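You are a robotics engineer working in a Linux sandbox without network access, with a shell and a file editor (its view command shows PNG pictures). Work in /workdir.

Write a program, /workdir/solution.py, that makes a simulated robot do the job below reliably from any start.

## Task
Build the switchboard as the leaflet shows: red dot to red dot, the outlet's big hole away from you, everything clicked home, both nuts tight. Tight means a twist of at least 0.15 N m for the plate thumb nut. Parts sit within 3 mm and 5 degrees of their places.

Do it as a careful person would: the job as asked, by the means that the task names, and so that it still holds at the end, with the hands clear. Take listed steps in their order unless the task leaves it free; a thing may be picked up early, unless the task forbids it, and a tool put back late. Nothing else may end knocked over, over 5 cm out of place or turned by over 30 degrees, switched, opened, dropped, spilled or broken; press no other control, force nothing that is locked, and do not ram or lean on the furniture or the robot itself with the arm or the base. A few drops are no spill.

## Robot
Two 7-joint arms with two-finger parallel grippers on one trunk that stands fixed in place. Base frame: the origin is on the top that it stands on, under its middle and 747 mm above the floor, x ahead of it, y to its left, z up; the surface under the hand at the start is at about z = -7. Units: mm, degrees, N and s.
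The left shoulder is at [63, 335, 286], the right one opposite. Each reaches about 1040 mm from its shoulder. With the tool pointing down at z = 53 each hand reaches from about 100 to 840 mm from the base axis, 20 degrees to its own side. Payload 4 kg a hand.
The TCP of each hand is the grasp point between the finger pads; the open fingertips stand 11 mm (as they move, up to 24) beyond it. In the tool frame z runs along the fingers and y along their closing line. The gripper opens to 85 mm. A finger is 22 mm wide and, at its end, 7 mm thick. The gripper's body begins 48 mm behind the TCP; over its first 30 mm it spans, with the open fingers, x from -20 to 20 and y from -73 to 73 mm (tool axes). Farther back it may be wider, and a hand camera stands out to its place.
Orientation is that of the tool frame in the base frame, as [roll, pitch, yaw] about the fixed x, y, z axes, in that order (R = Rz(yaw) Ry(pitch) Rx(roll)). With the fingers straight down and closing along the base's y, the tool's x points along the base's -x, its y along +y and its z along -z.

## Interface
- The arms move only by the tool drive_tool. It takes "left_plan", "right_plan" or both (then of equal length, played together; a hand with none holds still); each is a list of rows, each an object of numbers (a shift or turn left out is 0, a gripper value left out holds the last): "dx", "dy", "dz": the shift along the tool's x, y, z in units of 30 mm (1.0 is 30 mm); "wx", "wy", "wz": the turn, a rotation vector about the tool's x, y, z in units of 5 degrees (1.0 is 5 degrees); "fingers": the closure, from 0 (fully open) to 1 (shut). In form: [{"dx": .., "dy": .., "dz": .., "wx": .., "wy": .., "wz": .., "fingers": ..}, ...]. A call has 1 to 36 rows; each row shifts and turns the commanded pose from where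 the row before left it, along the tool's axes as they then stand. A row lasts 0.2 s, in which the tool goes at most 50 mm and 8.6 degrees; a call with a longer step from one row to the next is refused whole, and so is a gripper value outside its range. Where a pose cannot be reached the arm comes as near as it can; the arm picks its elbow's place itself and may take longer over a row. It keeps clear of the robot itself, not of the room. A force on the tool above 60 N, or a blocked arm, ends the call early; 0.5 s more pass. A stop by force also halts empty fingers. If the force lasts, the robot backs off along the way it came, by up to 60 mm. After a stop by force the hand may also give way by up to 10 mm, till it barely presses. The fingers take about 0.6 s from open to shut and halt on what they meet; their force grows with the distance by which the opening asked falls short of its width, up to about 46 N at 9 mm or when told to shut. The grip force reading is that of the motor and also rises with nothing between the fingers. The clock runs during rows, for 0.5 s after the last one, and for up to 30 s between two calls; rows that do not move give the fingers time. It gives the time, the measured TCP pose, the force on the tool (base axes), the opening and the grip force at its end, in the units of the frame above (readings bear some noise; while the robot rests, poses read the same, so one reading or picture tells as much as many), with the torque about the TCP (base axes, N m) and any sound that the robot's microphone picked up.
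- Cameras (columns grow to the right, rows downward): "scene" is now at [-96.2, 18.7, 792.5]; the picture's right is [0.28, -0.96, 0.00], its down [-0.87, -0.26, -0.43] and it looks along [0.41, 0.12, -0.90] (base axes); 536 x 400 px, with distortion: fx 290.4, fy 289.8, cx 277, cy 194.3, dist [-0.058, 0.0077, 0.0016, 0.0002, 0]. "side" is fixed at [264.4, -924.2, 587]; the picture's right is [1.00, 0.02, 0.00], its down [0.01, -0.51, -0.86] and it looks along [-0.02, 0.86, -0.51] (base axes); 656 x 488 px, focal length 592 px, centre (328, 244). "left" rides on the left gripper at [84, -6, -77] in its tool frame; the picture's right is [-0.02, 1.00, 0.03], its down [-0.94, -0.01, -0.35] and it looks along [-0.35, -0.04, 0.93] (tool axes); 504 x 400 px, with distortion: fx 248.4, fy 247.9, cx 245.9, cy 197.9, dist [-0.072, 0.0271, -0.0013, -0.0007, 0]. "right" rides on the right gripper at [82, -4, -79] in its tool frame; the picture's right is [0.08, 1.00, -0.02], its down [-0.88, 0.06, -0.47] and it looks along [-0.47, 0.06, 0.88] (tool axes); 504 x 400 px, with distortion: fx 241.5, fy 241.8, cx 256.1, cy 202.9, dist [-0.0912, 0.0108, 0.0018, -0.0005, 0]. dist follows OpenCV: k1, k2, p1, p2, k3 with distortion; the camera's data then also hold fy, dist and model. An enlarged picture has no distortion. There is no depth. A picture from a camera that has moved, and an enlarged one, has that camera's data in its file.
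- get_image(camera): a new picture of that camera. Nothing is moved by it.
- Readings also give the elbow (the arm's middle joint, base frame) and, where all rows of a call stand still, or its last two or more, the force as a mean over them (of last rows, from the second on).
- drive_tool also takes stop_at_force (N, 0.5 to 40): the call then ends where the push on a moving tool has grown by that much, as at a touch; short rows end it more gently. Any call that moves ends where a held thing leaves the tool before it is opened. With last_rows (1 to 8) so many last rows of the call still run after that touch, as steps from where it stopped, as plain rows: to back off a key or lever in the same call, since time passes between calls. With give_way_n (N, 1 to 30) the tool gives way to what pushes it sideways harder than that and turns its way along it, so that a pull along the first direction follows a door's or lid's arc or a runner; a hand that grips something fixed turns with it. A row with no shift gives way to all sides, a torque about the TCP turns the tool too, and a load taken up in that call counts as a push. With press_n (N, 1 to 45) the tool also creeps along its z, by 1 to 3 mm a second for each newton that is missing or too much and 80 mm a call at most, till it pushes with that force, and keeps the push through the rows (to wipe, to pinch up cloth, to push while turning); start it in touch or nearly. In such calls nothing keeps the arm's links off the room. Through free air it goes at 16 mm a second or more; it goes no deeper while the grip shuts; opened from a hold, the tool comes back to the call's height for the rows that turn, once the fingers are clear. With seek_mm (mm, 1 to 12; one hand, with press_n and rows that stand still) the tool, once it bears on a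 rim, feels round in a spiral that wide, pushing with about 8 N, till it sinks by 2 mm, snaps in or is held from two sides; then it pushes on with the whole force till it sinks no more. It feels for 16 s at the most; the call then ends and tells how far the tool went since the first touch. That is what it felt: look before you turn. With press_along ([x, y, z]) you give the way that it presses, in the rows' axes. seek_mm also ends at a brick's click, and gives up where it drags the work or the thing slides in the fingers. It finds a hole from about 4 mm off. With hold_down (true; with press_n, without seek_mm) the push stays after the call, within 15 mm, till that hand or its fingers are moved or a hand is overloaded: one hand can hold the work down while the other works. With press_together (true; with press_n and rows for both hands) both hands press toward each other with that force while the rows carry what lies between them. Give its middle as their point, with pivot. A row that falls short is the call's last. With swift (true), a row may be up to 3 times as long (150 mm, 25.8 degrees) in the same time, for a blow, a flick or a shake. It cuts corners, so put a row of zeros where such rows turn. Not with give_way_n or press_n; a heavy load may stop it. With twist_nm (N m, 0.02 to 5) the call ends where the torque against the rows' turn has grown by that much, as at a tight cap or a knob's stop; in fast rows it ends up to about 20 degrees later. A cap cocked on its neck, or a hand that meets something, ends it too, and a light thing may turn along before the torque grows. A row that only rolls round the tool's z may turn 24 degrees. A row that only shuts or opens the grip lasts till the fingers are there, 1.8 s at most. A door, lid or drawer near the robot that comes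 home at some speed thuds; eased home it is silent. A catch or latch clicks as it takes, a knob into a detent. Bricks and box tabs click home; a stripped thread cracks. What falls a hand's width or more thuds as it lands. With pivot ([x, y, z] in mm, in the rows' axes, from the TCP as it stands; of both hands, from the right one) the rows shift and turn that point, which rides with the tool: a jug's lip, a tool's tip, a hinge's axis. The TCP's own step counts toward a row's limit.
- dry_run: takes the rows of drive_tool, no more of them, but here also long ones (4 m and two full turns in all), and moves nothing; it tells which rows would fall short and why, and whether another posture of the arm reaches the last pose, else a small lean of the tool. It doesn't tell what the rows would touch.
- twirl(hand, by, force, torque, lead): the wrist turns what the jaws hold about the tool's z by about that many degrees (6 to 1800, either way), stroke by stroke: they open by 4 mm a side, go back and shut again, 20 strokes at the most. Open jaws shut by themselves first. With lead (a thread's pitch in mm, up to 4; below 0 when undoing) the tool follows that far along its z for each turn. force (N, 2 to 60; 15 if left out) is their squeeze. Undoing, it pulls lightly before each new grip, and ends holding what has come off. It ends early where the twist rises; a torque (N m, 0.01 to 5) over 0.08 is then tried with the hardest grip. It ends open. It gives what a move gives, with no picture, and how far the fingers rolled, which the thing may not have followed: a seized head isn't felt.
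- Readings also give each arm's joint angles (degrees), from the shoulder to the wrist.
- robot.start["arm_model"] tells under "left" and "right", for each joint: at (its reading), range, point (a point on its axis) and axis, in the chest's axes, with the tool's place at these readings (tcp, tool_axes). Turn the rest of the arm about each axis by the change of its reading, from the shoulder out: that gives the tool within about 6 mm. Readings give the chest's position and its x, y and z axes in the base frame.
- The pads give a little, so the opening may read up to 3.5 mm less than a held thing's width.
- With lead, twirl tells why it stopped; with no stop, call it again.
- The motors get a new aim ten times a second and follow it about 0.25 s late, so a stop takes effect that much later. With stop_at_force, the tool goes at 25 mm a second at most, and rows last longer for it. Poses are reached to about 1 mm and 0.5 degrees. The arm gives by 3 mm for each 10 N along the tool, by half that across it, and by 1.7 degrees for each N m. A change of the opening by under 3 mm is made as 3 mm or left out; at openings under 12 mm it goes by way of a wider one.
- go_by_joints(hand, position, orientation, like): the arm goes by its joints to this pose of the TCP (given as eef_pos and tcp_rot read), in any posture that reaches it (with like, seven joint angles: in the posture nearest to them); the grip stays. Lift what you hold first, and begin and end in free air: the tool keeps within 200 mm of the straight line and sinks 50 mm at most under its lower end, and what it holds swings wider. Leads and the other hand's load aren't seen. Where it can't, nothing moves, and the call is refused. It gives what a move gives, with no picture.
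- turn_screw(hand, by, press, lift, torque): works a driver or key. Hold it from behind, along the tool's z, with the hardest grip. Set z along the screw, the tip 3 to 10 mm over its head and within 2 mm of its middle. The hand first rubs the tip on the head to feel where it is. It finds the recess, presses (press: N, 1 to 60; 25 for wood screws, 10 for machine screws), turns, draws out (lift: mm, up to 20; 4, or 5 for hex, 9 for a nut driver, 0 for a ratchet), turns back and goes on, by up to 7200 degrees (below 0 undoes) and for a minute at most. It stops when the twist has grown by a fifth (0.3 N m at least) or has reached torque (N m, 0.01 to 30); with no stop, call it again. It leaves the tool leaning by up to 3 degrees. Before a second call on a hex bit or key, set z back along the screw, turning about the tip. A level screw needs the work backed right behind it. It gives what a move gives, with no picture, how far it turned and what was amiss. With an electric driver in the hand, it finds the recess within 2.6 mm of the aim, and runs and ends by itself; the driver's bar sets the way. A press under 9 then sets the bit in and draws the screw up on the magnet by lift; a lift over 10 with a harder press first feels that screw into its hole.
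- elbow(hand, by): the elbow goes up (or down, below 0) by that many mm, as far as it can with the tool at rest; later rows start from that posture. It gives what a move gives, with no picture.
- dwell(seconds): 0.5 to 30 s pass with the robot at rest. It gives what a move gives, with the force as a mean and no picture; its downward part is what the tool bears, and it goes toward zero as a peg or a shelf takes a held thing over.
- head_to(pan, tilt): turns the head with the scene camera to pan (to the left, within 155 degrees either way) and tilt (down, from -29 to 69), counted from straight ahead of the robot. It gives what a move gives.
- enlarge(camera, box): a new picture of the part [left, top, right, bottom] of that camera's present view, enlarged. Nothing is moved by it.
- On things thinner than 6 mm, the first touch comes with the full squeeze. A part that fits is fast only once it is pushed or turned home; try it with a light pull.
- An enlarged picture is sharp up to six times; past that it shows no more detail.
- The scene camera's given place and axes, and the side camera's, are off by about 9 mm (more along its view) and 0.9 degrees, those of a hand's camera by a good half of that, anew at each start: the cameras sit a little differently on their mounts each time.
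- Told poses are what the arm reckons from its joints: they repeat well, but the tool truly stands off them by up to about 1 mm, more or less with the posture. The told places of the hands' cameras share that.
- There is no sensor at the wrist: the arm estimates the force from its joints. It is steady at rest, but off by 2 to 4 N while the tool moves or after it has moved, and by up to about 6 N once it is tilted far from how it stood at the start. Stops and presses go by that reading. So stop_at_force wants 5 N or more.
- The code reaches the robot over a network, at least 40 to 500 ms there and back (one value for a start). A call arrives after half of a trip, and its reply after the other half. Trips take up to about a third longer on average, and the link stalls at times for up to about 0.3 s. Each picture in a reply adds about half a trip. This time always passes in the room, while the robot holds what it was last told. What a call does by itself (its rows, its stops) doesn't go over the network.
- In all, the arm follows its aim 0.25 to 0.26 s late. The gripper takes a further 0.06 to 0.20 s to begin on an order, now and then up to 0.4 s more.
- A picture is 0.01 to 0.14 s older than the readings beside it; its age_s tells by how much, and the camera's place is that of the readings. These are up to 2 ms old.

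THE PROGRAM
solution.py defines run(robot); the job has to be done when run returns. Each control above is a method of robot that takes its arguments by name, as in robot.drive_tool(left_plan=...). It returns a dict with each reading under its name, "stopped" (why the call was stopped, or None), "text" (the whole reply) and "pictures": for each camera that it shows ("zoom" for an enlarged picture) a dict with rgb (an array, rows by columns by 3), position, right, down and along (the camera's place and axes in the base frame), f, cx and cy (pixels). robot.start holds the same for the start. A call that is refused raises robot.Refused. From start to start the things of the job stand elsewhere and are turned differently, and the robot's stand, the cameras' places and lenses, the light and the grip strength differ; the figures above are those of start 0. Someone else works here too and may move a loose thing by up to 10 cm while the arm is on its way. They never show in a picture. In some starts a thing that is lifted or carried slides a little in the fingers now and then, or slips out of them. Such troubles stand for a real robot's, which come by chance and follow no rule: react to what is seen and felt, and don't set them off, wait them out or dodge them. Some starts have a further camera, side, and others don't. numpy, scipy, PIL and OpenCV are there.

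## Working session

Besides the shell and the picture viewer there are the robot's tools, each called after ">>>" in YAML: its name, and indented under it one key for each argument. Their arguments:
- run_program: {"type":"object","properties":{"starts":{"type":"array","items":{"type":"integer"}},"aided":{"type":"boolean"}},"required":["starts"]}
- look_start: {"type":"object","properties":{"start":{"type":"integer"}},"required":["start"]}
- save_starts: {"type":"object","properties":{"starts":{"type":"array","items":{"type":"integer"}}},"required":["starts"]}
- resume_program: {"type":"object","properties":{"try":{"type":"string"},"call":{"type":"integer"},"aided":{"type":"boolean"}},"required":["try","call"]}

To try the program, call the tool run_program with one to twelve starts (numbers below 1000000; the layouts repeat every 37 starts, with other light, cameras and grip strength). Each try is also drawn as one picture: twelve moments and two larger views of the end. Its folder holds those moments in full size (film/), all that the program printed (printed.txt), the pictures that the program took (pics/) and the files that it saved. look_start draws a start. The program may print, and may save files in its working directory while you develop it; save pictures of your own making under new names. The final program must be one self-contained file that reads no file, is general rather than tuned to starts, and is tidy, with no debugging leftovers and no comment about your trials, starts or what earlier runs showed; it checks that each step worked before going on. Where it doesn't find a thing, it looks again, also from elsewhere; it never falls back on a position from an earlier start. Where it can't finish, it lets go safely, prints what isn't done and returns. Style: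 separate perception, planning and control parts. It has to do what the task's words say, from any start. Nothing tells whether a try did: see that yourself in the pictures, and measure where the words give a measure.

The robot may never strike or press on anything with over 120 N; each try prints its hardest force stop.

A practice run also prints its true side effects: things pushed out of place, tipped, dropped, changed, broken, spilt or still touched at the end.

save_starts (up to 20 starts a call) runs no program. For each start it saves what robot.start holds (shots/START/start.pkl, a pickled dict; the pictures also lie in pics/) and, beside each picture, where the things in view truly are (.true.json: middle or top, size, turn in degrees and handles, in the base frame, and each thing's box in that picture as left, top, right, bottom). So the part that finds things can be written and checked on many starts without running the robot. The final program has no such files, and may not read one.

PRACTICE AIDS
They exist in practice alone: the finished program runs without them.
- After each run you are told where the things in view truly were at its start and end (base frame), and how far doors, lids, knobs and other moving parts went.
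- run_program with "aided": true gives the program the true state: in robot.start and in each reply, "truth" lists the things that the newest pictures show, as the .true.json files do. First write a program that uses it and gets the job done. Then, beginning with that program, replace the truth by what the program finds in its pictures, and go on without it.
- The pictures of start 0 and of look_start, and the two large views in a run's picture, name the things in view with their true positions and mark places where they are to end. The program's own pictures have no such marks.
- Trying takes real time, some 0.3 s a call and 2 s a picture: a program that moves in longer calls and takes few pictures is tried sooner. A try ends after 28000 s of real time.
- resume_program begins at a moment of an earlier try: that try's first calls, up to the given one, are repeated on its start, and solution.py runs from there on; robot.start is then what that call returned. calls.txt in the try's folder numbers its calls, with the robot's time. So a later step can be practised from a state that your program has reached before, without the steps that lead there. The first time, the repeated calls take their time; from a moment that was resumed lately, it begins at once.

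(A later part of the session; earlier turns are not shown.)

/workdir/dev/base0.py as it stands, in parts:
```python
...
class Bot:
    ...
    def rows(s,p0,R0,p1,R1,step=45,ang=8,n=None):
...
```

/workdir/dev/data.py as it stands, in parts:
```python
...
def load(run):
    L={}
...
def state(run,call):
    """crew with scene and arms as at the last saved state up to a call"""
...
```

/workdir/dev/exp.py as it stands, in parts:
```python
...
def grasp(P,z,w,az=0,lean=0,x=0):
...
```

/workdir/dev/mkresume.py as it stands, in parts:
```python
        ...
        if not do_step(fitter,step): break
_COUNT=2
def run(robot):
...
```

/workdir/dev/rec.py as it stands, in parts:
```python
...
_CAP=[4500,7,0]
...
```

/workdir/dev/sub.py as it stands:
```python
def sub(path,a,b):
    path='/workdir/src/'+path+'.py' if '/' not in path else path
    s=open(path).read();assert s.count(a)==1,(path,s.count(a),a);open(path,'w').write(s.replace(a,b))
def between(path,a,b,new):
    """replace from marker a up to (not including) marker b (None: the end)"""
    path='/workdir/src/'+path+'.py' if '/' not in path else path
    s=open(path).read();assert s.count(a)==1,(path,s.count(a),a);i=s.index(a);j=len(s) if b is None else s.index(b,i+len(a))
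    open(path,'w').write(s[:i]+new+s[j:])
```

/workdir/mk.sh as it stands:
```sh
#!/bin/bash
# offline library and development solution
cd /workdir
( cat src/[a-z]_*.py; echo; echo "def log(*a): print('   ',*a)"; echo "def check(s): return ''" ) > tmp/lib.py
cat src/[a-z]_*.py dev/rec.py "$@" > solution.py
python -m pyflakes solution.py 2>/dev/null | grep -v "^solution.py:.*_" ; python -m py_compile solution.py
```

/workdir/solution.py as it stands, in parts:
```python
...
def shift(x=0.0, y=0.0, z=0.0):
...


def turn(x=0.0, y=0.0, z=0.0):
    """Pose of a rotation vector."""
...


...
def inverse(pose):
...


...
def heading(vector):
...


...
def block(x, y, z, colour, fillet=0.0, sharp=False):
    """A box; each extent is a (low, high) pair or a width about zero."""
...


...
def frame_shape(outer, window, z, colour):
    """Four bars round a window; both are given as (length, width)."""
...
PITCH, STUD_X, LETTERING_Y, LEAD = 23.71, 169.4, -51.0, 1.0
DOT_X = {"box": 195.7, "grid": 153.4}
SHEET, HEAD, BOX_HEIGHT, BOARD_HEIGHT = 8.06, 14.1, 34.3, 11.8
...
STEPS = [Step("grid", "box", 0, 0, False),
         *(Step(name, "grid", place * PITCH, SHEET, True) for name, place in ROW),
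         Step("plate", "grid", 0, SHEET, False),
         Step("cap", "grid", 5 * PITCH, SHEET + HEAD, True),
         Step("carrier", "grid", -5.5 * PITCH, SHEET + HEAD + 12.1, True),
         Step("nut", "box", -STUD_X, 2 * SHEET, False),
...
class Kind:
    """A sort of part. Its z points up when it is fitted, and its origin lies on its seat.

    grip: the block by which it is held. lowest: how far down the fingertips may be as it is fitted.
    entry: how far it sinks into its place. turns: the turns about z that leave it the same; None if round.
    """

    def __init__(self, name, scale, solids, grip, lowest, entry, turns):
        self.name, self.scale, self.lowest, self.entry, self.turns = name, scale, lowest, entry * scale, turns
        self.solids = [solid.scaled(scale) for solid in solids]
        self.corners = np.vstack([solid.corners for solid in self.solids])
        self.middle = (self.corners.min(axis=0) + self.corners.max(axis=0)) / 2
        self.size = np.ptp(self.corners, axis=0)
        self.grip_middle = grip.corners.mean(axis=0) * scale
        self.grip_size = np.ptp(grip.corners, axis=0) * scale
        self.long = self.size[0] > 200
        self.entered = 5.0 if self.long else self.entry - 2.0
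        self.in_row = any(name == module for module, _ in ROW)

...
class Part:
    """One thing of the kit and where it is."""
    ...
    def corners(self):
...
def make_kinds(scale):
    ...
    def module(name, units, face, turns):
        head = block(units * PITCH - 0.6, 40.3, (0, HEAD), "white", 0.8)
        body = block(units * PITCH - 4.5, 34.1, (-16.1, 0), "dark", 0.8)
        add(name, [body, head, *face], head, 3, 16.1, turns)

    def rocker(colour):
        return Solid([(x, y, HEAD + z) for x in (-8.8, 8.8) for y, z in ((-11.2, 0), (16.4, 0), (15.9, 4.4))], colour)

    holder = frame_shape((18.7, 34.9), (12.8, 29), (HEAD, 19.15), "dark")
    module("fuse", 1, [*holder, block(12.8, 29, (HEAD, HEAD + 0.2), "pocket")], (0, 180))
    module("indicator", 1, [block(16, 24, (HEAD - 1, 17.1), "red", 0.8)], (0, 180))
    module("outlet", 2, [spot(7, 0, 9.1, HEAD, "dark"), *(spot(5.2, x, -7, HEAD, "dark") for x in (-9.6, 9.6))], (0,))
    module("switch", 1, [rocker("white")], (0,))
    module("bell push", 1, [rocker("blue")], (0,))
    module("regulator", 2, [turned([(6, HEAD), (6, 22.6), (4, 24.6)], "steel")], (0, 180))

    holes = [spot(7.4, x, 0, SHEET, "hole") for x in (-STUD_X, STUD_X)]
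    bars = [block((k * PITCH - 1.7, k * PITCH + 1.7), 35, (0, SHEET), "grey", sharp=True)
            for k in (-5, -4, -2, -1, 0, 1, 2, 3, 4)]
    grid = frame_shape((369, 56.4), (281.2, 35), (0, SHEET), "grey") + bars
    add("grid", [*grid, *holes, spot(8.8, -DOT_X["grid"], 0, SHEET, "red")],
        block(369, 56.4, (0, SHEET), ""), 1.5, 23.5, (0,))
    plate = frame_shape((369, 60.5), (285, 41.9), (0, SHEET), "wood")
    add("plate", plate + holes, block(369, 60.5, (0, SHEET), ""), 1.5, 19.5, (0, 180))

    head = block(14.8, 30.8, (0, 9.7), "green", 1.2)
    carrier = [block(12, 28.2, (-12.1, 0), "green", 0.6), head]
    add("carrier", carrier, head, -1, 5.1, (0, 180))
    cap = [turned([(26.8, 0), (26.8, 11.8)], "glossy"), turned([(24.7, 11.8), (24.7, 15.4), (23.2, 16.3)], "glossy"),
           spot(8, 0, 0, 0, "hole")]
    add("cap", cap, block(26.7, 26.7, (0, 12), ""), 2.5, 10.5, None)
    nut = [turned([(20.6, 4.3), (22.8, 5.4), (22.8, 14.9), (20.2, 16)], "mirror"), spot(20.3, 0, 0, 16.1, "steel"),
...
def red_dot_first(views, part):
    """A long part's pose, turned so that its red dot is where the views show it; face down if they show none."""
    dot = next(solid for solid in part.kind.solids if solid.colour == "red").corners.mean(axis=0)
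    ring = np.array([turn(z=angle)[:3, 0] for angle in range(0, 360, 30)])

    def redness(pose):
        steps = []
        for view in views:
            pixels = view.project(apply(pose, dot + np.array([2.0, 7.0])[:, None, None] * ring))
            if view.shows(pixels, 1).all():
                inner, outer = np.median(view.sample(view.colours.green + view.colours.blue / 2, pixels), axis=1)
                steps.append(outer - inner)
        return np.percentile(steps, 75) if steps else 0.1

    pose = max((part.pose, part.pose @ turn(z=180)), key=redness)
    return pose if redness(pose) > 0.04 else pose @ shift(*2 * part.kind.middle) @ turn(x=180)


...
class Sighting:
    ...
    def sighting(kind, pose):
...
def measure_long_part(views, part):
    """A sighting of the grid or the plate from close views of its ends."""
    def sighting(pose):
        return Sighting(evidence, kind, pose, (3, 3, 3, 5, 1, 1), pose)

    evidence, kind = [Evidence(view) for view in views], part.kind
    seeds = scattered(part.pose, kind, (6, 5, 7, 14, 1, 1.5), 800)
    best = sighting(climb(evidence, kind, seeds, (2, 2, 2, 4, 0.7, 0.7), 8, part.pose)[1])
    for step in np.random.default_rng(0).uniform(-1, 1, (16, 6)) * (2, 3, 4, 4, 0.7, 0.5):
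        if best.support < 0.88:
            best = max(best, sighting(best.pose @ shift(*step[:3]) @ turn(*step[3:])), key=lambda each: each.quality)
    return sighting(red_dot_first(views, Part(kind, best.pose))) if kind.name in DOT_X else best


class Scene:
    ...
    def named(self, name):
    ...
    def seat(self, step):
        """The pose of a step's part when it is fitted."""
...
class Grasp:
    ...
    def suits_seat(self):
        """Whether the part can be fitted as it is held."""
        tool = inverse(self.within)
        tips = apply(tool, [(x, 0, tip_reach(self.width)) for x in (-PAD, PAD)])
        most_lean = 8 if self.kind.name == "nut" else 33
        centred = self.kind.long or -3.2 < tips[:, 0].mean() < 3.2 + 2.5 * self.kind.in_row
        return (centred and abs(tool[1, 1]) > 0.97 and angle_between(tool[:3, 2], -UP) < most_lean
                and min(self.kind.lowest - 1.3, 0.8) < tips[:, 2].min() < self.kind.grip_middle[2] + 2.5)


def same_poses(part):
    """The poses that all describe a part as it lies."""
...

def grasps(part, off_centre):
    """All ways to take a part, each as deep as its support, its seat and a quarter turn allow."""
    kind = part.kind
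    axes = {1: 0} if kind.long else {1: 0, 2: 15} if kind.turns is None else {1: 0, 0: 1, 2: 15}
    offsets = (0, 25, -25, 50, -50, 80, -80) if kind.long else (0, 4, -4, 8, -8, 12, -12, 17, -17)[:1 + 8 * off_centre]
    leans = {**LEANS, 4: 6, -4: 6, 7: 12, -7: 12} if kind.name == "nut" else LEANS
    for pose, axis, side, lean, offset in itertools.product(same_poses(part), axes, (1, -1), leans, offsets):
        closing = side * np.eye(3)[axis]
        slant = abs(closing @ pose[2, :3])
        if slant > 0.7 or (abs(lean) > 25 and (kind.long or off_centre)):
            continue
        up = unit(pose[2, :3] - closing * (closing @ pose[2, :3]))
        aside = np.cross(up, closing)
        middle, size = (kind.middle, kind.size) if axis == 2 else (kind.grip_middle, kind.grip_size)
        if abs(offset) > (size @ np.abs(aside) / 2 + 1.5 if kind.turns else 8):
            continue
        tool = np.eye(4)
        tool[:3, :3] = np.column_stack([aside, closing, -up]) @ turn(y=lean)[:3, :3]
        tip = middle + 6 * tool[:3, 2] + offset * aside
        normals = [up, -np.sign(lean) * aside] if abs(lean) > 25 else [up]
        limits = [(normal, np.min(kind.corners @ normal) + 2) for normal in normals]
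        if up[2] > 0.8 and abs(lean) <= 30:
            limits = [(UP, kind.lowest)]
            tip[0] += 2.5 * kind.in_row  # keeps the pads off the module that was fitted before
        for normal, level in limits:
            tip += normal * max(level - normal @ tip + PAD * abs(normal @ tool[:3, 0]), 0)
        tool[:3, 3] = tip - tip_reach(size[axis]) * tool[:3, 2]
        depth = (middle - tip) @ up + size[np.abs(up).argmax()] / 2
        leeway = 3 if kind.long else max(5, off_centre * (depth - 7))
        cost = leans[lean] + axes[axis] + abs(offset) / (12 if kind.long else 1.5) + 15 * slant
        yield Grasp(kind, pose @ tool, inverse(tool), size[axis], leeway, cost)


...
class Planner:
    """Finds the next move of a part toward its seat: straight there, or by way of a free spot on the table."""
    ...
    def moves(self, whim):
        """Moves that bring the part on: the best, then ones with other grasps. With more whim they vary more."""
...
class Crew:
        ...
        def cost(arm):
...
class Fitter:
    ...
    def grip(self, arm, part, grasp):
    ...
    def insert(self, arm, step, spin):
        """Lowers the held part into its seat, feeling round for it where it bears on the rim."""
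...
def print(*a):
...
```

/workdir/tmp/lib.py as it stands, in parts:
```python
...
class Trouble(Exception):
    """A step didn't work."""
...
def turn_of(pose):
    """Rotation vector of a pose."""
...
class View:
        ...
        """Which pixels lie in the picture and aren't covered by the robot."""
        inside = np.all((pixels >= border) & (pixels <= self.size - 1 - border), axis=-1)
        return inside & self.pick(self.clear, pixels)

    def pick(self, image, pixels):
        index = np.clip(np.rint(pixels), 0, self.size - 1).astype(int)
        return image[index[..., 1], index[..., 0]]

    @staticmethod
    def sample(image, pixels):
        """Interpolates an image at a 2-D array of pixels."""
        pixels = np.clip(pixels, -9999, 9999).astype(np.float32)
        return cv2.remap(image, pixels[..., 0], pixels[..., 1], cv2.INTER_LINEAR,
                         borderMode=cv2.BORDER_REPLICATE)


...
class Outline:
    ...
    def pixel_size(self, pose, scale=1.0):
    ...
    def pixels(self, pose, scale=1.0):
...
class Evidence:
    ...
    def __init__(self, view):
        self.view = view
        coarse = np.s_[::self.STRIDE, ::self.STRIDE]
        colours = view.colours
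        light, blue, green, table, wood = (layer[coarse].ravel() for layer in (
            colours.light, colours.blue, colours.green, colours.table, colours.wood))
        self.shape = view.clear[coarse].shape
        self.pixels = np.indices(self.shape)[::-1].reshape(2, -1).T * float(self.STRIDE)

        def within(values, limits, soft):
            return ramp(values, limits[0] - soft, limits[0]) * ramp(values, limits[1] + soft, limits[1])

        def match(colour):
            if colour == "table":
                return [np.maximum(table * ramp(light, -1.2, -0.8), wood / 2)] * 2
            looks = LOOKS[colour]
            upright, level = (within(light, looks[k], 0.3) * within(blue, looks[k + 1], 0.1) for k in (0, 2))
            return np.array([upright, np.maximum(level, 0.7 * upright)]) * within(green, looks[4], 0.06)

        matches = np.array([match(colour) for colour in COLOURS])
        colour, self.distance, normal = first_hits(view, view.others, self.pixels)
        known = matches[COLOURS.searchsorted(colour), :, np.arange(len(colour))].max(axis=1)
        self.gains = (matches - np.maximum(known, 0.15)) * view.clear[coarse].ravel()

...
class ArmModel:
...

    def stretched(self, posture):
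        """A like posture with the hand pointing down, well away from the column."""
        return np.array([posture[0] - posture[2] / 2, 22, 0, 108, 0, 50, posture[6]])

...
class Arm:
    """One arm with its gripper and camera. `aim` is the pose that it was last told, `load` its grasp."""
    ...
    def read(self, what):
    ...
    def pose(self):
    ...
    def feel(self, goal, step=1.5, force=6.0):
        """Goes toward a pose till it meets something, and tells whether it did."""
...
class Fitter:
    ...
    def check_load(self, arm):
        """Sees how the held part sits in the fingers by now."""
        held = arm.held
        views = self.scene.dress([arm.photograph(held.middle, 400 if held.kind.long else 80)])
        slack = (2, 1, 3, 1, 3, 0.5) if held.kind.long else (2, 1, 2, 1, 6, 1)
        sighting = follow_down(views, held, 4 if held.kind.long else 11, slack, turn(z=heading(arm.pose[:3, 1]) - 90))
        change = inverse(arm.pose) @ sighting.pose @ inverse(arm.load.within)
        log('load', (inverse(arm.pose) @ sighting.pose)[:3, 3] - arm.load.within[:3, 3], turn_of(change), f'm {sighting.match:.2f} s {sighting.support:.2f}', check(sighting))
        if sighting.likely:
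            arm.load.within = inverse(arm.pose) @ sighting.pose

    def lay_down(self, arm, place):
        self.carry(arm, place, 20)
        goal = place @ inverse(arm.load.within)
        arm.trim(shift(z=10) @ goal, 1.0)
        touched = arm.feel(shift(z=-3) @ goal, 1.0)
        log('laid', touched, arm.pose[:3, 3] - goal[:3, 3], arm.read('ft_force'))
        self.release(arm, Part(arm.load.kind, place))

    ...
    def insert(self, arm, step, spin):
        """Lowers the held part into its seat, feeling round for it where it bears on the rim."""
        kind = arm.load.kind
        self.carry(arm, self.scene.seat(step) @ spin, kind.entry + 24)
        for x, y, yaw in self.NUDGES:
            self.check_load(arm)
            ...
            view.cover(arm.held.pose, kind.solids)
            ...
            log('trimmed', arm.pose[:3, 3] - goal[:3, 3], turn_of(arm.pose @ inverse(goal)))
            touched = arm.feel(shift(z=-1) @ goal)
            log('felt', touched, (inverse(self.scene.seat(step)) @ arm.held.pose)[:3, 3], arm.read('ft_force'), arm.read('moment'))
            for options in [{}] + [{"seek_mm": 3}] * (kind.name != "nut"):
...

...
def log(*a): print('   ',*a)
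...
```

>>> run_program:
  starts: [49,50,51,52,54,56]
  aided: true

```text
start 49: the program ran to its end; ended at 3746 s after 1730 calls; force stops 0; side effects: none; picture: runs/040_start49/film.png
truly, at the start (base frame, mm): module grid middle [435.0, 46.0, 10.0], turned -88.0 degrees; face plate middle [446.0, -442.0, 12.0], turned -80.0 degrees; fuse module middle [131.0, -194.0, 9.0], turned -21.0 degrees; indicator module middle [83.0, -49.0, 9.0], turned -139.0 degrees; outlet module middle [233.0, 189.0, 12.0], turned -34.0 degrees; switch module middle [208.0, -592.0, 9.0], turned -72.0 degrees; switch module middle [472.0, -197.0, 9.0], turned -98.0 degrees; switch module middle [347.0, 50.0, 9.0], turned 1.0 degrees; switch module middle [272.0, 61.0, 9.0], turned -157.0 degrees; switch module middle [272.0, -517.0, 9.0], turned 112.0 degrees; bell push module middle [202.0, -174.0, 9.0], turned -179.0 degrees; fan regulator module middle [194.0, -278.0, 17.0], turned 98.0 degrees; fuse carrier middle [341.0, -511.0, 5.0], turned -95.0 degrees; regulator cap middle [491.0, -322.0, 6.0], turned -159.0 degrees; plate thumb nut middle [144.0, -485.0, 6.0], turned -160.0 degrees; plate thumb nut middle [117.0, -614.0, 6.0], turned -30.0 degrees
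truly, at the end (base frame, mm): module grid middle [293.0, -234.0, 46.0], turned -90.0 degrees; face plate middle [293.0, -234.0, 54.0], turned -90.0 degrees; fuse module middle [294.0, -109.0, 52.0], turned 90.0 degrees; indicator module middle [293.0, -131.0, 51.0], turned 90.0 degrees; outlet module middle [293.0, -166.0, 49.0], turned -90.0 degrees; switch module middle [293.0, -291.0, 51.0], turned -91.0 degrees; switch module middle [293.0, -200.0, 51.0], turned -90.0 degrees; switch module middle [293.0, -223.0, 51.0], turned -90.0 degrees; switch module middle [293.0, -245.0, 51.0], turned -90.0 degrees; switch module middle [293.0, -268.0, 51.0], turned -90.0 degrees; bell push module middle [293.0, -314.0, 51.0], turned -90.0 degrees; fan regulator module middle [293.0, -348.0, 54.0], turned 90.0 degrees; fuse carrier middle [294.0, -109.0, 74.0], turned -90.0 degrees; regulator cap middle [293.0, -348.0, 72.0], turned -59.0 degrees; plate thumb nut middle [294.0, -71.0, 66.0], turned 148.0 degrees; plate thumb nut middle [293.0, -396.0, 66.0], turned 68.0 degrees
The switchboard is built.

start 50: the program ran to its end; ended at 2685 s after 1223 calls; force stops 0; side effects: none; picture: runs/040_start50/film.png
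truly, at the start (base frame, mm): module grid middle [452.0, 179.0, 13.0], turned -86.0 degrees; face plate middle [469.0, -248.0, 13.0], turned -81.0 degrees; fuse module middle [217.0, 313.0, 10.0], turned -137.0 degrees; indicator module middle [337.0, 263.0, 10.0], turned -114.0 degrees; outlet module middle [200.0, -137.0, 14.0], turned -130.0 degrees; switch module middle [256.0, -523.0, 10.0], turned 163.0 degrees; switch module middle [290.0, 364.0, 10.0], turned 116.0 degrees; switch module middle [182.0, -446.0, 10.0], turned -149.0 degrees; switch module middle [381.0, 478.0, 10.0], turned -54.0 degrees; switch module middle [388.0, 123.0, 10.0], turned -179.0 degrees; bell push module middle [482.0, -499.0, 10.0], turned 161.0 degrees; fan regulator module middle [97.0, 171.0, 19.0], turned 0.0 degrees; fuse carrier middle [288.0, -325.0, 6.0], turned -67.0 degrees; regulator cap middle [164.0, -36.0, 7.0], turned 116.0 degrees; plate thumb nut middle [144.0, 205.0, 7.0], turned -123.0 degrees; plate thumb nut middle [276.0, -400.0, 7.0], turned -53.0 degrees
truly, at the end (base frame, mm): module grid middle [308.0, -48.0, 49.0], turned -89.0 degrees; face plate middle [308.0, -47.0, 57.0], turned -89.0 degrees; fuse module middle [305.0, 81.0, 54.0], turned -89.0 degrees; indicator module middle [306.0, 58.0, 54.0], turned -89.0 degrees; outlet module middle [306.0, 23.0, 52.0], turned -89.0 degrees; switch module middle [309.0, -83.0, 54.0], turned -89.0 degrees; switch module middle [308.0, -36.0, 54.0], turned -89.0 degrees; switch module middle [308.0, -59.0, 54.0], turned -89.0 degrees; switch module middle [309.0, -106.0, 54.0], turned -89.0 degrees; switch module middle [307.0, -12.0, 54.0], turned -89.0 degrees; bell push module middle [310.0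, -130.0, 54.0], turned -89.0 degrees; fan regulator module middle [310.0, -165.0, 57.0], turned 91.0 degrees; fuse carrier middle [305.0, 81.0, 78.0], turned -89.0 degrees; regulator cap middle [310.0, -165.0, 75.0], turned 122.0 degrees; plate thumb nut middle [303.0, 121.0, 69.0], turned 84.0 degrees; plate thumb nut middle [312.0, -215.0, 69.0], turned 163.0 degrees
The switchboard is built.

start 51: the program ran to its end; ended at 1778 s after 938 calls; force stops 0; side effects: none; picture: runs/040_start51/film.png
truly, at the start (base frame, mm): module grid middle [456.0, 214.0, 1.0], turned 90.0 degrees; face plate middle [403.0, -176.0, 7.0], turned 84.0 degrees; fuse module middle [25.0, -443.0, 8.0], turned -37.0 degrees; indicator module middle [276.0, -422.0, 8.0], turned 27.0 degrees; outlet module middle [21.0, 170.0, 12.0], turned -48.0 degrees; switch module middle [249.0, 226.0, 8.0], turned 64.0 degrees; switch module middle [106.0, 25.0, 8.0], turned -16.0 degrees; switch module middle [215.0, -289.0, 8.0], turned 138.0 degrees; switch module middle [166.0, 372.0, 8.0], turned -109.0 degrees; bell push module middle [404.0, 461.0, 8.0], turned 47.0 degrees; fan regulator module middle [1.0, -188.0, 17.0], turned 60.0 degrees; fuse carrier middle [209.0, -440.0, 4.0], turned -79.0 degrees; regulator cap middle [131.0, 258.0, 5.0], turned -73.0 degrees; plate thumb nut middle [48.0, -63.0, 5.0], turned 160.0 degrees; plate thumb nut middle [248.0, -529.0, 5.0], turned -151.0 degrees; leaflet middle [625.0, 14.0, 121.0], turned -84.0 degrees
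truly, at the end (base frame, mm): module grid middle [234.0, -21.0, 47.0], turned -91.0 degrees; face plate middle [307.0, -70.0, 10.0], turned 91.0 degrees; fuse module middle [236.0, 110.0, 53.0], turned -91.0 degrees; indicator module middle [236.0, 86.0, 52.0], turned -91.0 degrees; outlet module middle [235.0, 50.0, 50.0], turned -91.0 degrees; switch module middle [235.0, 15.0, 53.0], turned -91.0 degrees; switch module middle [234.0, -9.0, 53.0], turned -91.0 degrees; switch module middle [234.0, -33.0, 53.0], turned -91.0 degrees; switch module middle [233.0, -80.0, 53.0], turned -91.0 degrees; switch module middle [234.0, -57.0, 53.0], turned -91.0 degrees; bell push module middle [233.0, -104.0, 53.0], turned -91.0 degrees; fan regulator module middle [232.0, -140.0, 56.0], turned 89.0 degrees; fuse carrier middle [209.0, -440.0, 4.0], turned -79.0 degrees; regulator cap middle [131.0, 258.0, 5.0], turned -73.0 degrees; plate thumb nut middle [48.0, -63.0, 5.0], turned 160.0 degrees; plate thumb nut middle [248.0, -529.0, 5.0], turned -151.0 degrees
DEV CAP

start 52: the program ran to its end; ended at 3226 s after 1637 calls; force stops 0; side effects: none; picture: runs/040_start52/film.png
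truly, at the start (base frame, mm): module grid middle [409.0, -181.0, 11.0], turned -88.0 degrees; face plate middle [443.0, 241.0, 11.0], turned -93.0 degrees; fuse module middle [407.0, 538.0, 8.0], turned -177.0 degrees; indicator module middle [250.0, -237.0, 8.0], turned -88.0 degrees; outlet module middle [36.0, 170.0, 12.0], turned -110.0 degrees; switch module middle [145.0, 269.0, 8.0], turned 14.0 degrees; switch module middle [321.0, 424.0, 8.0], turned 103.0 degrees; switch module middle [115.0, 161.0, 8.0], turned -102.0 degrees; switch module middle [341.0, 341.0, 8.0], turned -128.0 degrees; switch module middle [314.0, -230.0, 8.0], turned -27.0 degrees; bell push module middle [259.0, 400.0, 8.0], turned -150.0 degrees; fan regulator module middle [152.0, -12.0, 17.0], turned 79.0 degrees; fuse carrier middle [501.0, -163.0, 4.0], turned 157.0 degrees; regulator cap middle [175.0, -65.0, 5.0], turned 176.0 degrees; plate thumb nut middle [204.0, -207.0, 5.0], turned 96.0 degrees; plate thumb nut middle [157.0, -281.0, 5.0], turned 73.0 degrees
truly, at the end (base frame, mm): module grid middle [287.0, 32.0, 46.0], turned -91.0 degrees; face plate middle [368.0, 100.0, 12.0], turned -88.0 degrees; fuse module middle [289.0, 158.0, 51.0], turned 89.0 degrees; indicator module middle [289.0, 135.0, 50.0], turned 89.0 degrees; outlet module middle [288.0, 101.0, 49.0], turned -91.0 degrees; switch module middle [287.0, 43.0, 51.0], turned -91.0 degrees; switch module middle [286.0, -2.0, 51.0], turned -91.0 degrees; switch module middle [288.0, 66.0, 51.0], turned -91.0 degrees; switch module middle [287.0, 21.0, 51.0], turned -91.0 degrees; switch module middle [286.0, -25.0, 51.0], turned -91.0 degrees; bell push module middle [285.0, -48.0, 51.0],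 turned -91.0 degrees; fan regulator module middle [284.0, -82.0, 54.0], turned 89.0 degrees; fuse carrier middle [501.0, -163.0, 4.0], turned 157.0 degrees; regulator cap middle [175.0, -65.0, 5.0], turned 176.0 degrees; plate thumb nut middle [204.0, -207.0, 5.0], turned 96.0 degrees; plate thumb nut middle [157.0, -281.0, 5.0], turned 73.0 degrees
DEV CAP

start 54: the program ran to its end; ended at 3840 s after 1885 calls; force stops 0; side effects: none; picture: runs/040_start54/film.png
truly, at the start (base frame, mm): module grid middle [463.0, 343.0, 5.0], turned -96.0 degrees; face plate middle [441.0, -78.0, 5.0], turned -93.0 degrees; fuse module middle [232.0, -274.0, 2.0], turned -131.0 degrees; indicator module middle [229.0, 611.0, 2.0], turned 4.0 degrees; outlet module middle [203.0, -16.0, 5.0], turned 99.0 degrees; switch module middle [250.0, -203.0, 2.0], turned -81.0 degrees; switch module middle [211.0, 447.0, 2.0], turned 58.0 degrees; switch module middle [138.0, -106.0, 2.0], turned 66.0 degrees; switch module middle [306.0, 614.0, 2.0], turned -121.0 degrees; switch module middle [215.0, 347.0, 2.0], turned -36.0 degrees; bell push module middle [349.0, 504.0, 2.0], turned 158.0 degrees; fan regulator module middle [286.0, 419.0, 10.0], turned -85.0 degrees; fuse carrier middle [182.0, -345.0, -2.0], turned -44.0 degrees; regulator cap middle [507.0, -36.0, -1.0], turned 79.0 degrees; plate thumb nut middle [505.0, -101.0, -1.0], turned -76.0 degrees; plate thumb nut middle [204.0, 224.0, -1.0], turned 180.0 degrees
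truly, at the end (base frame, mm): module grid middle [313.0, 144.0, 38.0], turned -93.0 degrees; face plate middle [313.0, 144.0, 45.0], turned -93.0 degrees; fuse module middle [320.0, 264.0, 43.0], turned -93.0 degrees; indicator module middle [319.0, 242.0, 42.0], turned 87.0 degrees; outlet module middle [317.0, 209.0, 41.0], turned -93.0 degrees; switch module middle [313.0, 133.0, 44.0], turned -93.0 degrees; switch module middle [310.0, 90.0, 43.0], turned -93.0 degrees; switch module middle [314.0, 155.0, 43.0], turned -93.0 degrees; switch module middle [311.0, 111.0, 43.0], turned -92.0 degrees; switch module middle [315.0, 177.0, 43.0], turned -92.0 degrees; bell push module middle [309.0, 68.0, 43.0], turned -92.0 degrees; fan regulator module middle [307.0, 35.0, 46.0], turned 87.0 degrees; fuse carrier middle [320.0, 264.0, 65.0], turned -93.0 degrees; regulator cap middle [307.0, 35.0, 62.0], turned -80.0 degrees; plate thumb nut middle [321.0, 301.0, 56.0], turned 57.0 degrees; plate thumb nut middle [304.0, -11.0, 56.0], turned 102.0 degrees
The switchboard is built.

start 56: the program ran to its end; ended at 3288 s after 1721 calls; force stops 0; side effects: none; picture: runs/040_start56/film.png
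truly, at the start (base frame, mm): module grid middle [431.0, -42.0, 6.0], turned 107.0 degrees; face plate middle [423.0, 362.0, 10.0], turned -91.0 degrees; fuse module middle [150.0, 220.0, 8.0], turned -4.0 degrees; indicator module middle [69.0, -88.0, 8.0], turned -60.0 degrees; outlet module middle [113.0, 552.0, 12.0], turned 170.0 degrees; switch module middle [210.0, 552.0, 8.0], turned -177.0 degrees; switch module middle [363.0, -263.0, 8.0], turned 154.0 degrees; switch module middle [438.0, 625.0, 8.0], turned -85.0 degrees; switch module middle [138.0, 425.0, 8.0], turned 127.0 degrees; switch module middle [156.0, 130.0, 8.0], turned -169.0 degrees; bell push module middle [346.0, 625.0, 8.0], turned 13.0 degrees; fan regulator module middle [271.0, -185.0, 17.0], turned -119.0 degrees; fuse carrier middle [174.0, -163.0, 4.0], turned 75.0 degrees; regulator cap middle [69.0, 146.0, 5.0], turned -5.0 degrees; plate thumb nut middle [96.0, 5.0, 5.0], turned 2.0 degrees; plate thumb nut middle [481.0, 222.0, 5.0], turned 76.0 degrees
truly, at the end (base frame, mm): module grid middle [276.0, 165.0, 49.0], turned -93.0 degrees; face plate middle [275.0, 165.0, 57.0], turned -93.0 degrees; fuse module middle [284.0, 300.0, 54.0], turned -93.0 degrees; indicator module middle [282.0, 276.0, 53.0], turned -93.0 degrees; outlet module middle [280.0, 239.0, 52.0], turned -93.0 degrees; switch module middle [277.0, 178.0, 54.0], turned -93.0 degrees; switch module middle [272.0, 104.0, 54.0], turned -93.0 degrees; switch module middle [275.0, 153.0, 54.0], turned -94.0 degrees; switch module middle [274.0, 128.0, 54.0], turned -93.0 degrees; switch module middle [278.0, 202.0, 54.0], turned -93.0 degrees; bell push module middle [271.0, 79.0, 54.0], turned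 -93.0 degrees; fan regulator module middle [269.0, 42.0, 57.0], turned -93.0 degrees; fuse carrier middle [284.0, 301.0, 79.0], turned 87.0 degrees; regulator cap middle [269.0, 42.0, 76.0], turned -71.0 degrees; plate thumb nut middle [285.0, 340.0, 69.0], turned 100.0 degrees; plate thumb nut middle [265.0, -11.0, 69.0], turned 10.0 degrees
The switchboard is built.
```

```bash
cd /workdir && for s in 49 50 51 52 54 56; do echo -n "$s: $(grep -c ' DROP' runs/040_start$s/out.txt) drops; "; done; echo; for s in 51 52; do echo == $s; awk '/ACCEPT regulator/{f=1} f' runs/040_start$s/out.txt | grep -E "DROP|PRINT|note|move|confirm|grip" | sed 's/array//g;s/\[ */[/g;s/  */ /g' | cut -c1-130 | head -14; done; cat runs/040_start{49,50,54,56}/out.txt | grep "PRINT Try" | grep -v slipped | sed 's/.*again: //' | sort | uniq -c
```

```text
49: 18 drops; 50: 9 drops; 51: 4 drops; 52: 14 drops; 54: 21 drops; 56: 17 drops; 
== 51
[1697 c889] move plate left 4.8 final lean 11 w 61 81 togo 0.0
[1702 c893] confirm [0.4 0.1 0. ] [0. -0. -0.] m 0.49 s 0.92 T [0.2 0.1 -0.6] tilt 11
[1708 c896] grip -0.2 [0.3 0.3 -0.2] [-0.2 1.1 -0.4] 45.3
[1711 c899] DROP plate 10 16
[1716 c901] PRINT Trying again: the plate slipped in the left hand.
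[1766 c929] note plate [307.3 -69.7 10.2] 15 m 0.35 s 0.96 T [0.3 0.3 0.2] tilt 15
[1766 c929] PRINT Trying again: no hand can take the plate as it lies.
[1768 c930] PRINT Trying again: no hand can take the plate as it lies.
[1769 c931] PRINT Trying again: no hand can take the plate as it lies.
[1770 c932] PRINT Trying again: no hand can take the plate as it lies.
[1772 c933] PRINT Trying again: no hand can take the plate as it lies.
[1773 c934] PRINT Trying again: no hand can take the plate as it lies.
[1774 c935] PRINT Trying again: no hand can take the plate as it lies.
[1775 c936] PRINT Trying again: no hand can take the plate as it lies.
== 52
[3158 c1594] move plate left 3.3 final lean 0 w 58 78 togo 0.0
[3164 c1598] confirm [-0. 0.1 0. ] [0. 0. -0.] m 0.50 s 0.99 T [0.1 0.1 -0.2] tilt 0
[3171 c1601] grip 0.2 [0.2 0. -0.2] [0.1 0.9 -0.2] 44.0
[3174 c1604] DROP plate 9 17
[3179 c1606] PRINT Trying again: the plate slipped in the left hand.
[3213 c1628] note plate [367.7 100.4 11.4] 2 m 0.40 s 0.91 T [-0.3 0.4 -0.6] tilt 2
[3213 c1628] PRINT Trying again: no hand can take the plate as it lies.
[3216 c1629] PRINT Trying again: no hand can take the plate as it lies.
[3217 c1630] PRINT Trying again: no hand can take the plate as it lies.
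[3218 c1631] PRINT Trying again: no hand can take the plate as it lies.
[3220 c1632] PRINT Trying again: no hand can take the plate as it lies.
[3221 c1633] PRINT Trying again: no hand can take the plate as it lies.
[3222 c1634] PRINT Trying again: no hand can take the plate as it lies.
[3224 c1635] PRINT Trying again: no hand can take the plate as it lies.
      1 the fingers didn't get the fuse.
```

```bash
cd /workdir && export OMP_NUM_THREADS=1 && cat > tmp/e.py <<'E'
import sys; sys.path.insert(0,'dev')
from sub import *
sub('b_solid','''turns: the turns about z that leave it the same; None if round.
    """

    def __init__(self, name, scale, solids, grip, lowest, entry, turns):''','''turns: the turns about z that leave it the same; None if round.
    rails: blocks beside a window, by which it can be lifted out of a tight place.
    """

    def __init__(self, name, scale, solids, grip, lowest, entry, turns, rails=()):''')
sub('b_solid','''        self.grip_middle = grip.corners.mean(axis=0) * scale
        self.grip_size = np.ptp(grip.corners, axis=0) * scale
''','''        (self.grip_middle, self.grip_size), *self.rails = (
            (hold.corners.mean(axis=0) * scale, np.ptp(hold.corners, axis=0) * scale) for hold in (grip, *rails))
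''')
sub('b_solid','''        block(369, 56.4, (0, SHEET), ""), 1.5, 23.5, (0,))''','''        block(369, 56.4, (0, SHEET), ""), 1.5, 23.5, (0,), rails((-3.4 * PITCH, -2.6 * PITCH), 35, 56.4))''')
sub('b_solid','''block(369, 60.5, (0, SHEET), ""), 1.5, 19.5, (0, 180))''','''block(369, 60.5, (0, SHEET), ""), 1.5, 19.5, (0, 180), rails(200, 41.9, 60.5))''')
sub('b_solid','''    holder = frame_shape(''','''    def rails(x, inner, outer):
        return [block(x, (side * inner, side * outer), (0, SHEET), "") for side in (-0.5, 0.5)]

    holder = frame_shape(''')
sub('n_plan','''        centred = self.kind.long or -3.2 < tips[:, 0].mean() < 3.2 + 2.5 * self.kind.in_row
''','''        along, across, _ = tips.mean(axis=0)
        centred = abs(across) < 8 if self.kind.long else -3.2 < along < 3.2 + 2.5 * self.kind.in_row
''')
sub('n_plan','''def grasps(part, off_centre):''','''def holds(kind, off_centre):
    """What the fingers can close on: along which axis of the part, the block's middle and size, and the cost."""
    if kind.long and off_centre:
        return [(1, *rail, 0) for rail in kind.rails]
    across, along = ((axis, kind.grip_middle, kind.grip_size, cost) for axis, cost in ((1, 0), (0, 1)))
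    whole = (2, kind.middle, kind.size, 15)
    return [across] if kind.long else [across, along, whole] if kind.turns else [across, whole]


def grasps(part, off_centre):''')
sub('n_plan','''    axes = {1: 0} if kind.long else {1: 0, 2: 15} if kind.turns is None else {1: 0, 0: 1, 2: 15}
''','')
sub('n_plan','''    for pose, axis, side, lean, offset in itertools.product(same_poses(part), axes, (1, -1), leans, offsets):
''','''    for pose, (axis, middle, size, hold_cost), side, lean, offset in itertools.product(
            same_poses(part), holds(kind, off_centre), (1, -1), leans, offsets):
''')
sub('n_plan','''        middle, size = (kind.middle, kind.size) if axis == 2 else (kind.grip_middle, kind.grip_size)
''','')
sub('n_plan','leans[lean] + axes[axis] +','leans[lean] + hold_cost +')
sub('f_survey','else pose @ shift(*2 * part.kind.middle) @ turn(x=180)','else part.pose @ shift(*2 * part.kind.middle) @ turn(x=180)')
sub('g_recognise','''    return sighting(red_dot_first(views, Part(kind, best.pose))) if kind.name in DOT_X else best
''','''    if kind.name not in DOT_X:
        return best
    return max((sighting(red_dot_first(views, Part(kind, best.pose @ turn(z=angle)))) for angle in (0, 180)),
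               key=lambda each: each.quality)
''')
E
python tmp/e.py && ./mk.sh && cat > dev/t69.py <<'E'
from data import *
for run,call in (('040_start51',929),('040_start52',1628)):
    c=state(run,call);sc=c.scene;p=sc.named('plate')[0];t=time.time()
    for m in itertools.islice(Planner(c,p,sc.seat(STEPS[11])).moves(1),2):
        print(run,round(m.cost,1),m.arm.name,inverse(m.grasp.within)[:3,3],m.grasp.opening,m.place[:3,3],round(heading(m.place[:3,0])),round(time.time()-t,1))
E
python dev/t69.py; python dev/mkresume.py 040_start51 929 && sed -i 's/^_COUNT=2/_COUNT=1/' solution.py
```

```text
040_start51 10.6 right [-25.13  25.47  26.32] 29.316607968130917 [ 516.   -262.     -3.83] -60 1.4
040_start51 12.7 right [-28.57  25.46  27.96] 29.316607968130917 [ 516.   -262.     -3.83] -60 2.6
040_start52 7.8 left [ 0.02 24.6  26.56] 28.94774346555669 [588.   434.    -3.02] -20 1.4
040_start52 8.6 right [  3.43 -24.63  27.21] 28.94774346555669 [132.    98.    -3.02] 80 2.6
```

>>> resume_program:
  try: "040_start51"
  call: 929
  aided: true

```text
start 51: the program ran to its end; ended at 1844 s after 51 calls; force stops 0; side effects: none; picture: runs/041_start51/film.png
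truly, at the start (base frame, mm): module grid middle [456.0, 214.0, 1.0], turned 90.0 degrees; face plate middle [403.0, -176.0, 7.0], turned 84.0 degrees; fuse module middle [25.0, -443.0, 8.0], turned -37.0 degrees; indicator module middle [276.0, -422.0, 8.0], turned 27.0 degrees; outlet module middle [21.0, 170.0, 12.0], turned -48.0 degrees; switch module middle [249.0, 226.0, 8.0], turned 64.0 degrees; switch module middle [106.0, 25.0, 8.0], turned -16.0 degrees; switch module middle [215.0, -289.0, 8.0], turned 138.0 degrees; switch module middle [166.0, 372.0, 8.0], turned -109.0 degrees; bell push module middle [404.0, 461.0, 8.0], turned 47.0 degrees; fan regulator module middle [1.0, -188.0, 17.0], turned 60.0 degrees; fuse carrier middle [209.0, -440.0, 4.0], turned -79.0 degrees; regulator cap middle [131.0, 258.0, 5.0], turned -73.0 degrees; plate thumb nut middle [48.0, -63.0, 5.0], turned 160.0 degrees; plate thumb nut middle [248.0, -529.0, 5.0], turned -151.0 degrees; leaflet middle [625.0, 14.0, 121.0], turned -84.0 degrees
truly, at the end (base frame, mm): module grid middle [234.0, -21.0, 47.0], turned -91.0 degrees; face plate middle [234.0, -20.0, 55.0], turned 89.0 degrees; fuse module middle [236.0, 110.0, 53.0], turned -91.0 degrees; indicator module middle [236.0, 86.0, 52.0], turned -91.0 degrees; outlet module middle [235.0, 50.0, 50.0], turned -91.0 degrees; switch module middle [235.0, 15.0, 53.0], turned -91.0 degrees; switch module middle [235.0, -9.0, 53.0], turned -91.0 degrees; switch module middle [234.0, -33.0, 53.0], turned -91.0 degrees; switch module middle [233.0, -80.0, 53.0], turned -91.0 degrees; switch module middle [234.0, -56.0, 53.0], turned -91.0 degrees; bell push module middle [233.0, -104.0, 53.0], turned -91.0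 degrees; fan regulator module middle [232.0, -139.0, 56.0], turned 89.0 degrees; fuse carrier middle [209.0, -440.0, 4.0], turned -79.0 degrees; regulator cap middle [131.0, 258.0, 5.0], turned -73.0 degrees; plate thumb nut middle [48.0, -63.0, 5.0], turned 160.0 degrees; plate thumb nut middle [248.0, -529.0, 5.0], turned -151.0 degrees
```

```bash
cd /workdir && export OMP_NUM_THREADS=1 && cat > tmp/e.py <<'E'
import sys; sys.path.insert(0,'dev')
from sub import *
sub('r_handle',"touched = arm.feel(shift(z=-3) @ goal, 1.0)\n        log('laid', touched,","arm.feel(shift(z=-3) @ goal, 1.0)\n        log('laid',")
sub('r_handle',"touched = arm.feel(shift(z=-1) @ goal)\n            log('felt', touched,","arm.feel(shift(z=-1) @ goal)\n            log('felt',")
sub('r_handle',"        change = inverse(arm.pose) @ sighting.pose @ inverse(arm.load.within)\n","")
sub('r_handle',"arm.load.within[:3, 3], turn_of(change),","arm.load.within[:3, 3], turn_of(inverse(arm.pose) @ sighting.pose @ inverse(arm.load.within)),")
E
python tmp/e.py; cat > final.sh <<'E'
#!/bin/bash
# the finished program: src without its log lines
cd /workdir
cat src/[a-z]_*.py | grep -v "^ *log(" > ${1:-solution.py}
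python -m py_compile ${1:-solution.py}
E
chmod +x final.sh; ./final.sh tmp/final.py; awk 'length>120{print NR": "$0}' tmp/final.py; grep -n "log(\|check(" tmp/final.py; python -m pyflakes tmp/final.py; python - <<'E'
import ast,re,collections
s=open('/workdir/tmp/final.py').read();t=ast.parse(s)
loads=collections.Counter()
for n in ast.walk(t):
    if isinstance(n,ast.Name) and isinstance(n.ctx,ast.Load): loads[n.id]+=1
    if isinstance(n,ast.Attribute) and isinstance(n.ctx,ast.Load): loads[n.attr]+=1
for n in ast.walk(t):
    if isinstance(n,(ast.FunctionDef,ast.ClassDef)) and not loads[n.name] and not n.name.startswith('__'): print('unused def',n.name)
    if isinstance(n,ast.Attribute) and isinstance(n.ctx,ast.Store) and not loads[n.attr]: print('unused attr',n.attr,n.lineno)
    if isinstance(n,ast.FunctionDef):
        L={m.id for m in ast.walk(n) if isinstance(m,ast.Name) and isinstance(m.ctx,ast.Load)}
        S={m.id for m in ast.walk(n) if isinstance(m,ast.Name) and isinstance(m.ctx,ast.Store)}|{a.arg for a in n.args.args}
        if S-L-{'_'}: print(n.name,n.lineno,S-L-{'_'})
        if n.end_lineno-n.lineno>34: print('long',n.name,n.end_lineno-n.lineno)
for n in t.body:
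    if isinstance(n,ast.Assign):
        for m in ast.walk(n):
            if isinstance(m,ast.Name) and isinstance(m.ctx,ast.Store) and not loads[m.id]: print('unused const',m.id)
print(len(s.splitlines()),len(s))
E
```

```text
668:         return np.sum((self.pixels(pose, scale) - self.found) * self.rows[:, 3:5], axis=1) * self.pixel_size(pose, scale)
456:    return cv2.transform(np.log(rgb.astype(np.float32) + 4), np.array([[1 / 3] * 3, [-1, 0, 1], [-0.5, 1, -0.5]]))
long make_kinds 53
unused def run
__init__ 901 {'normal'}
stretched 1383 {'self'}
2621 129883
python3.13: No module named pyflakes
```

```bash
cd /workdir && cat > tmp/e.py <<'E'
import sys; sys.path.insert(0,'dev')
from sub import *
sub('e_fit','''        return np.sum((self.pixels(pose, scale) - self.found) * self.rows[:, 3:5], axis=1) * self.pixel_size(pose, scale)''','''        across = np.sum((self.pixels(pose, scale) - self.found) * self.rows[:, 3:5], axis=1)
        return across * self.pixel_size(pose, scale)''')
sub('g_recognise','colour, self.distance, normal = first_hits','colour, self.distance, _ = first_hits')
sub('k_kin','    def stretched(self, posture):','    @staticmethod\n    def stretched(posture):')
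E
python tmp/e.py; cat > tmp/x_drop3.py <<'E'
_CAP[0]=9000;_CAP[1]=12
_RNG=[None];_drv=Arm.drive
def _drive(self,rows,**o):
    if _RNG[0] is None: _RNG[0]=np.random.default_rng(int(abs(self.lens.told[0,3])*1000))
    if self.load and not o and len(rows)>1 and 'fingers' not in rows[0] and _RNG[0].uniform()<(0.4 if self.load.kind.long or not self.load.kind.in_row else 0.1)*(1 if len(rows)>9 else 0.4):
        k=_RNG[0].integers(len(rows)//2,len(rows));log('DROP',self.load.kind.name,k,len(rows))
        self.link.call('drive_tool',**{self.name+'_plan':rows[:k]+[dict(rows[k],fingers=max(0,1-(self.width+10)/85))]+rows[k+1:k+3]})
        log('dropped at',self.pose[:3,3])
        _drv(self,[{'fingers':1.}]);self.aim=self.pose;raise Trouble('regripped after forced drop')
    return _drv(self,rows,**o)
Arm.drive=_drive
E
cp -r src tmp/src_041; ./mk.sh tmp/x_drop3.py
```

```text
(no output)
```

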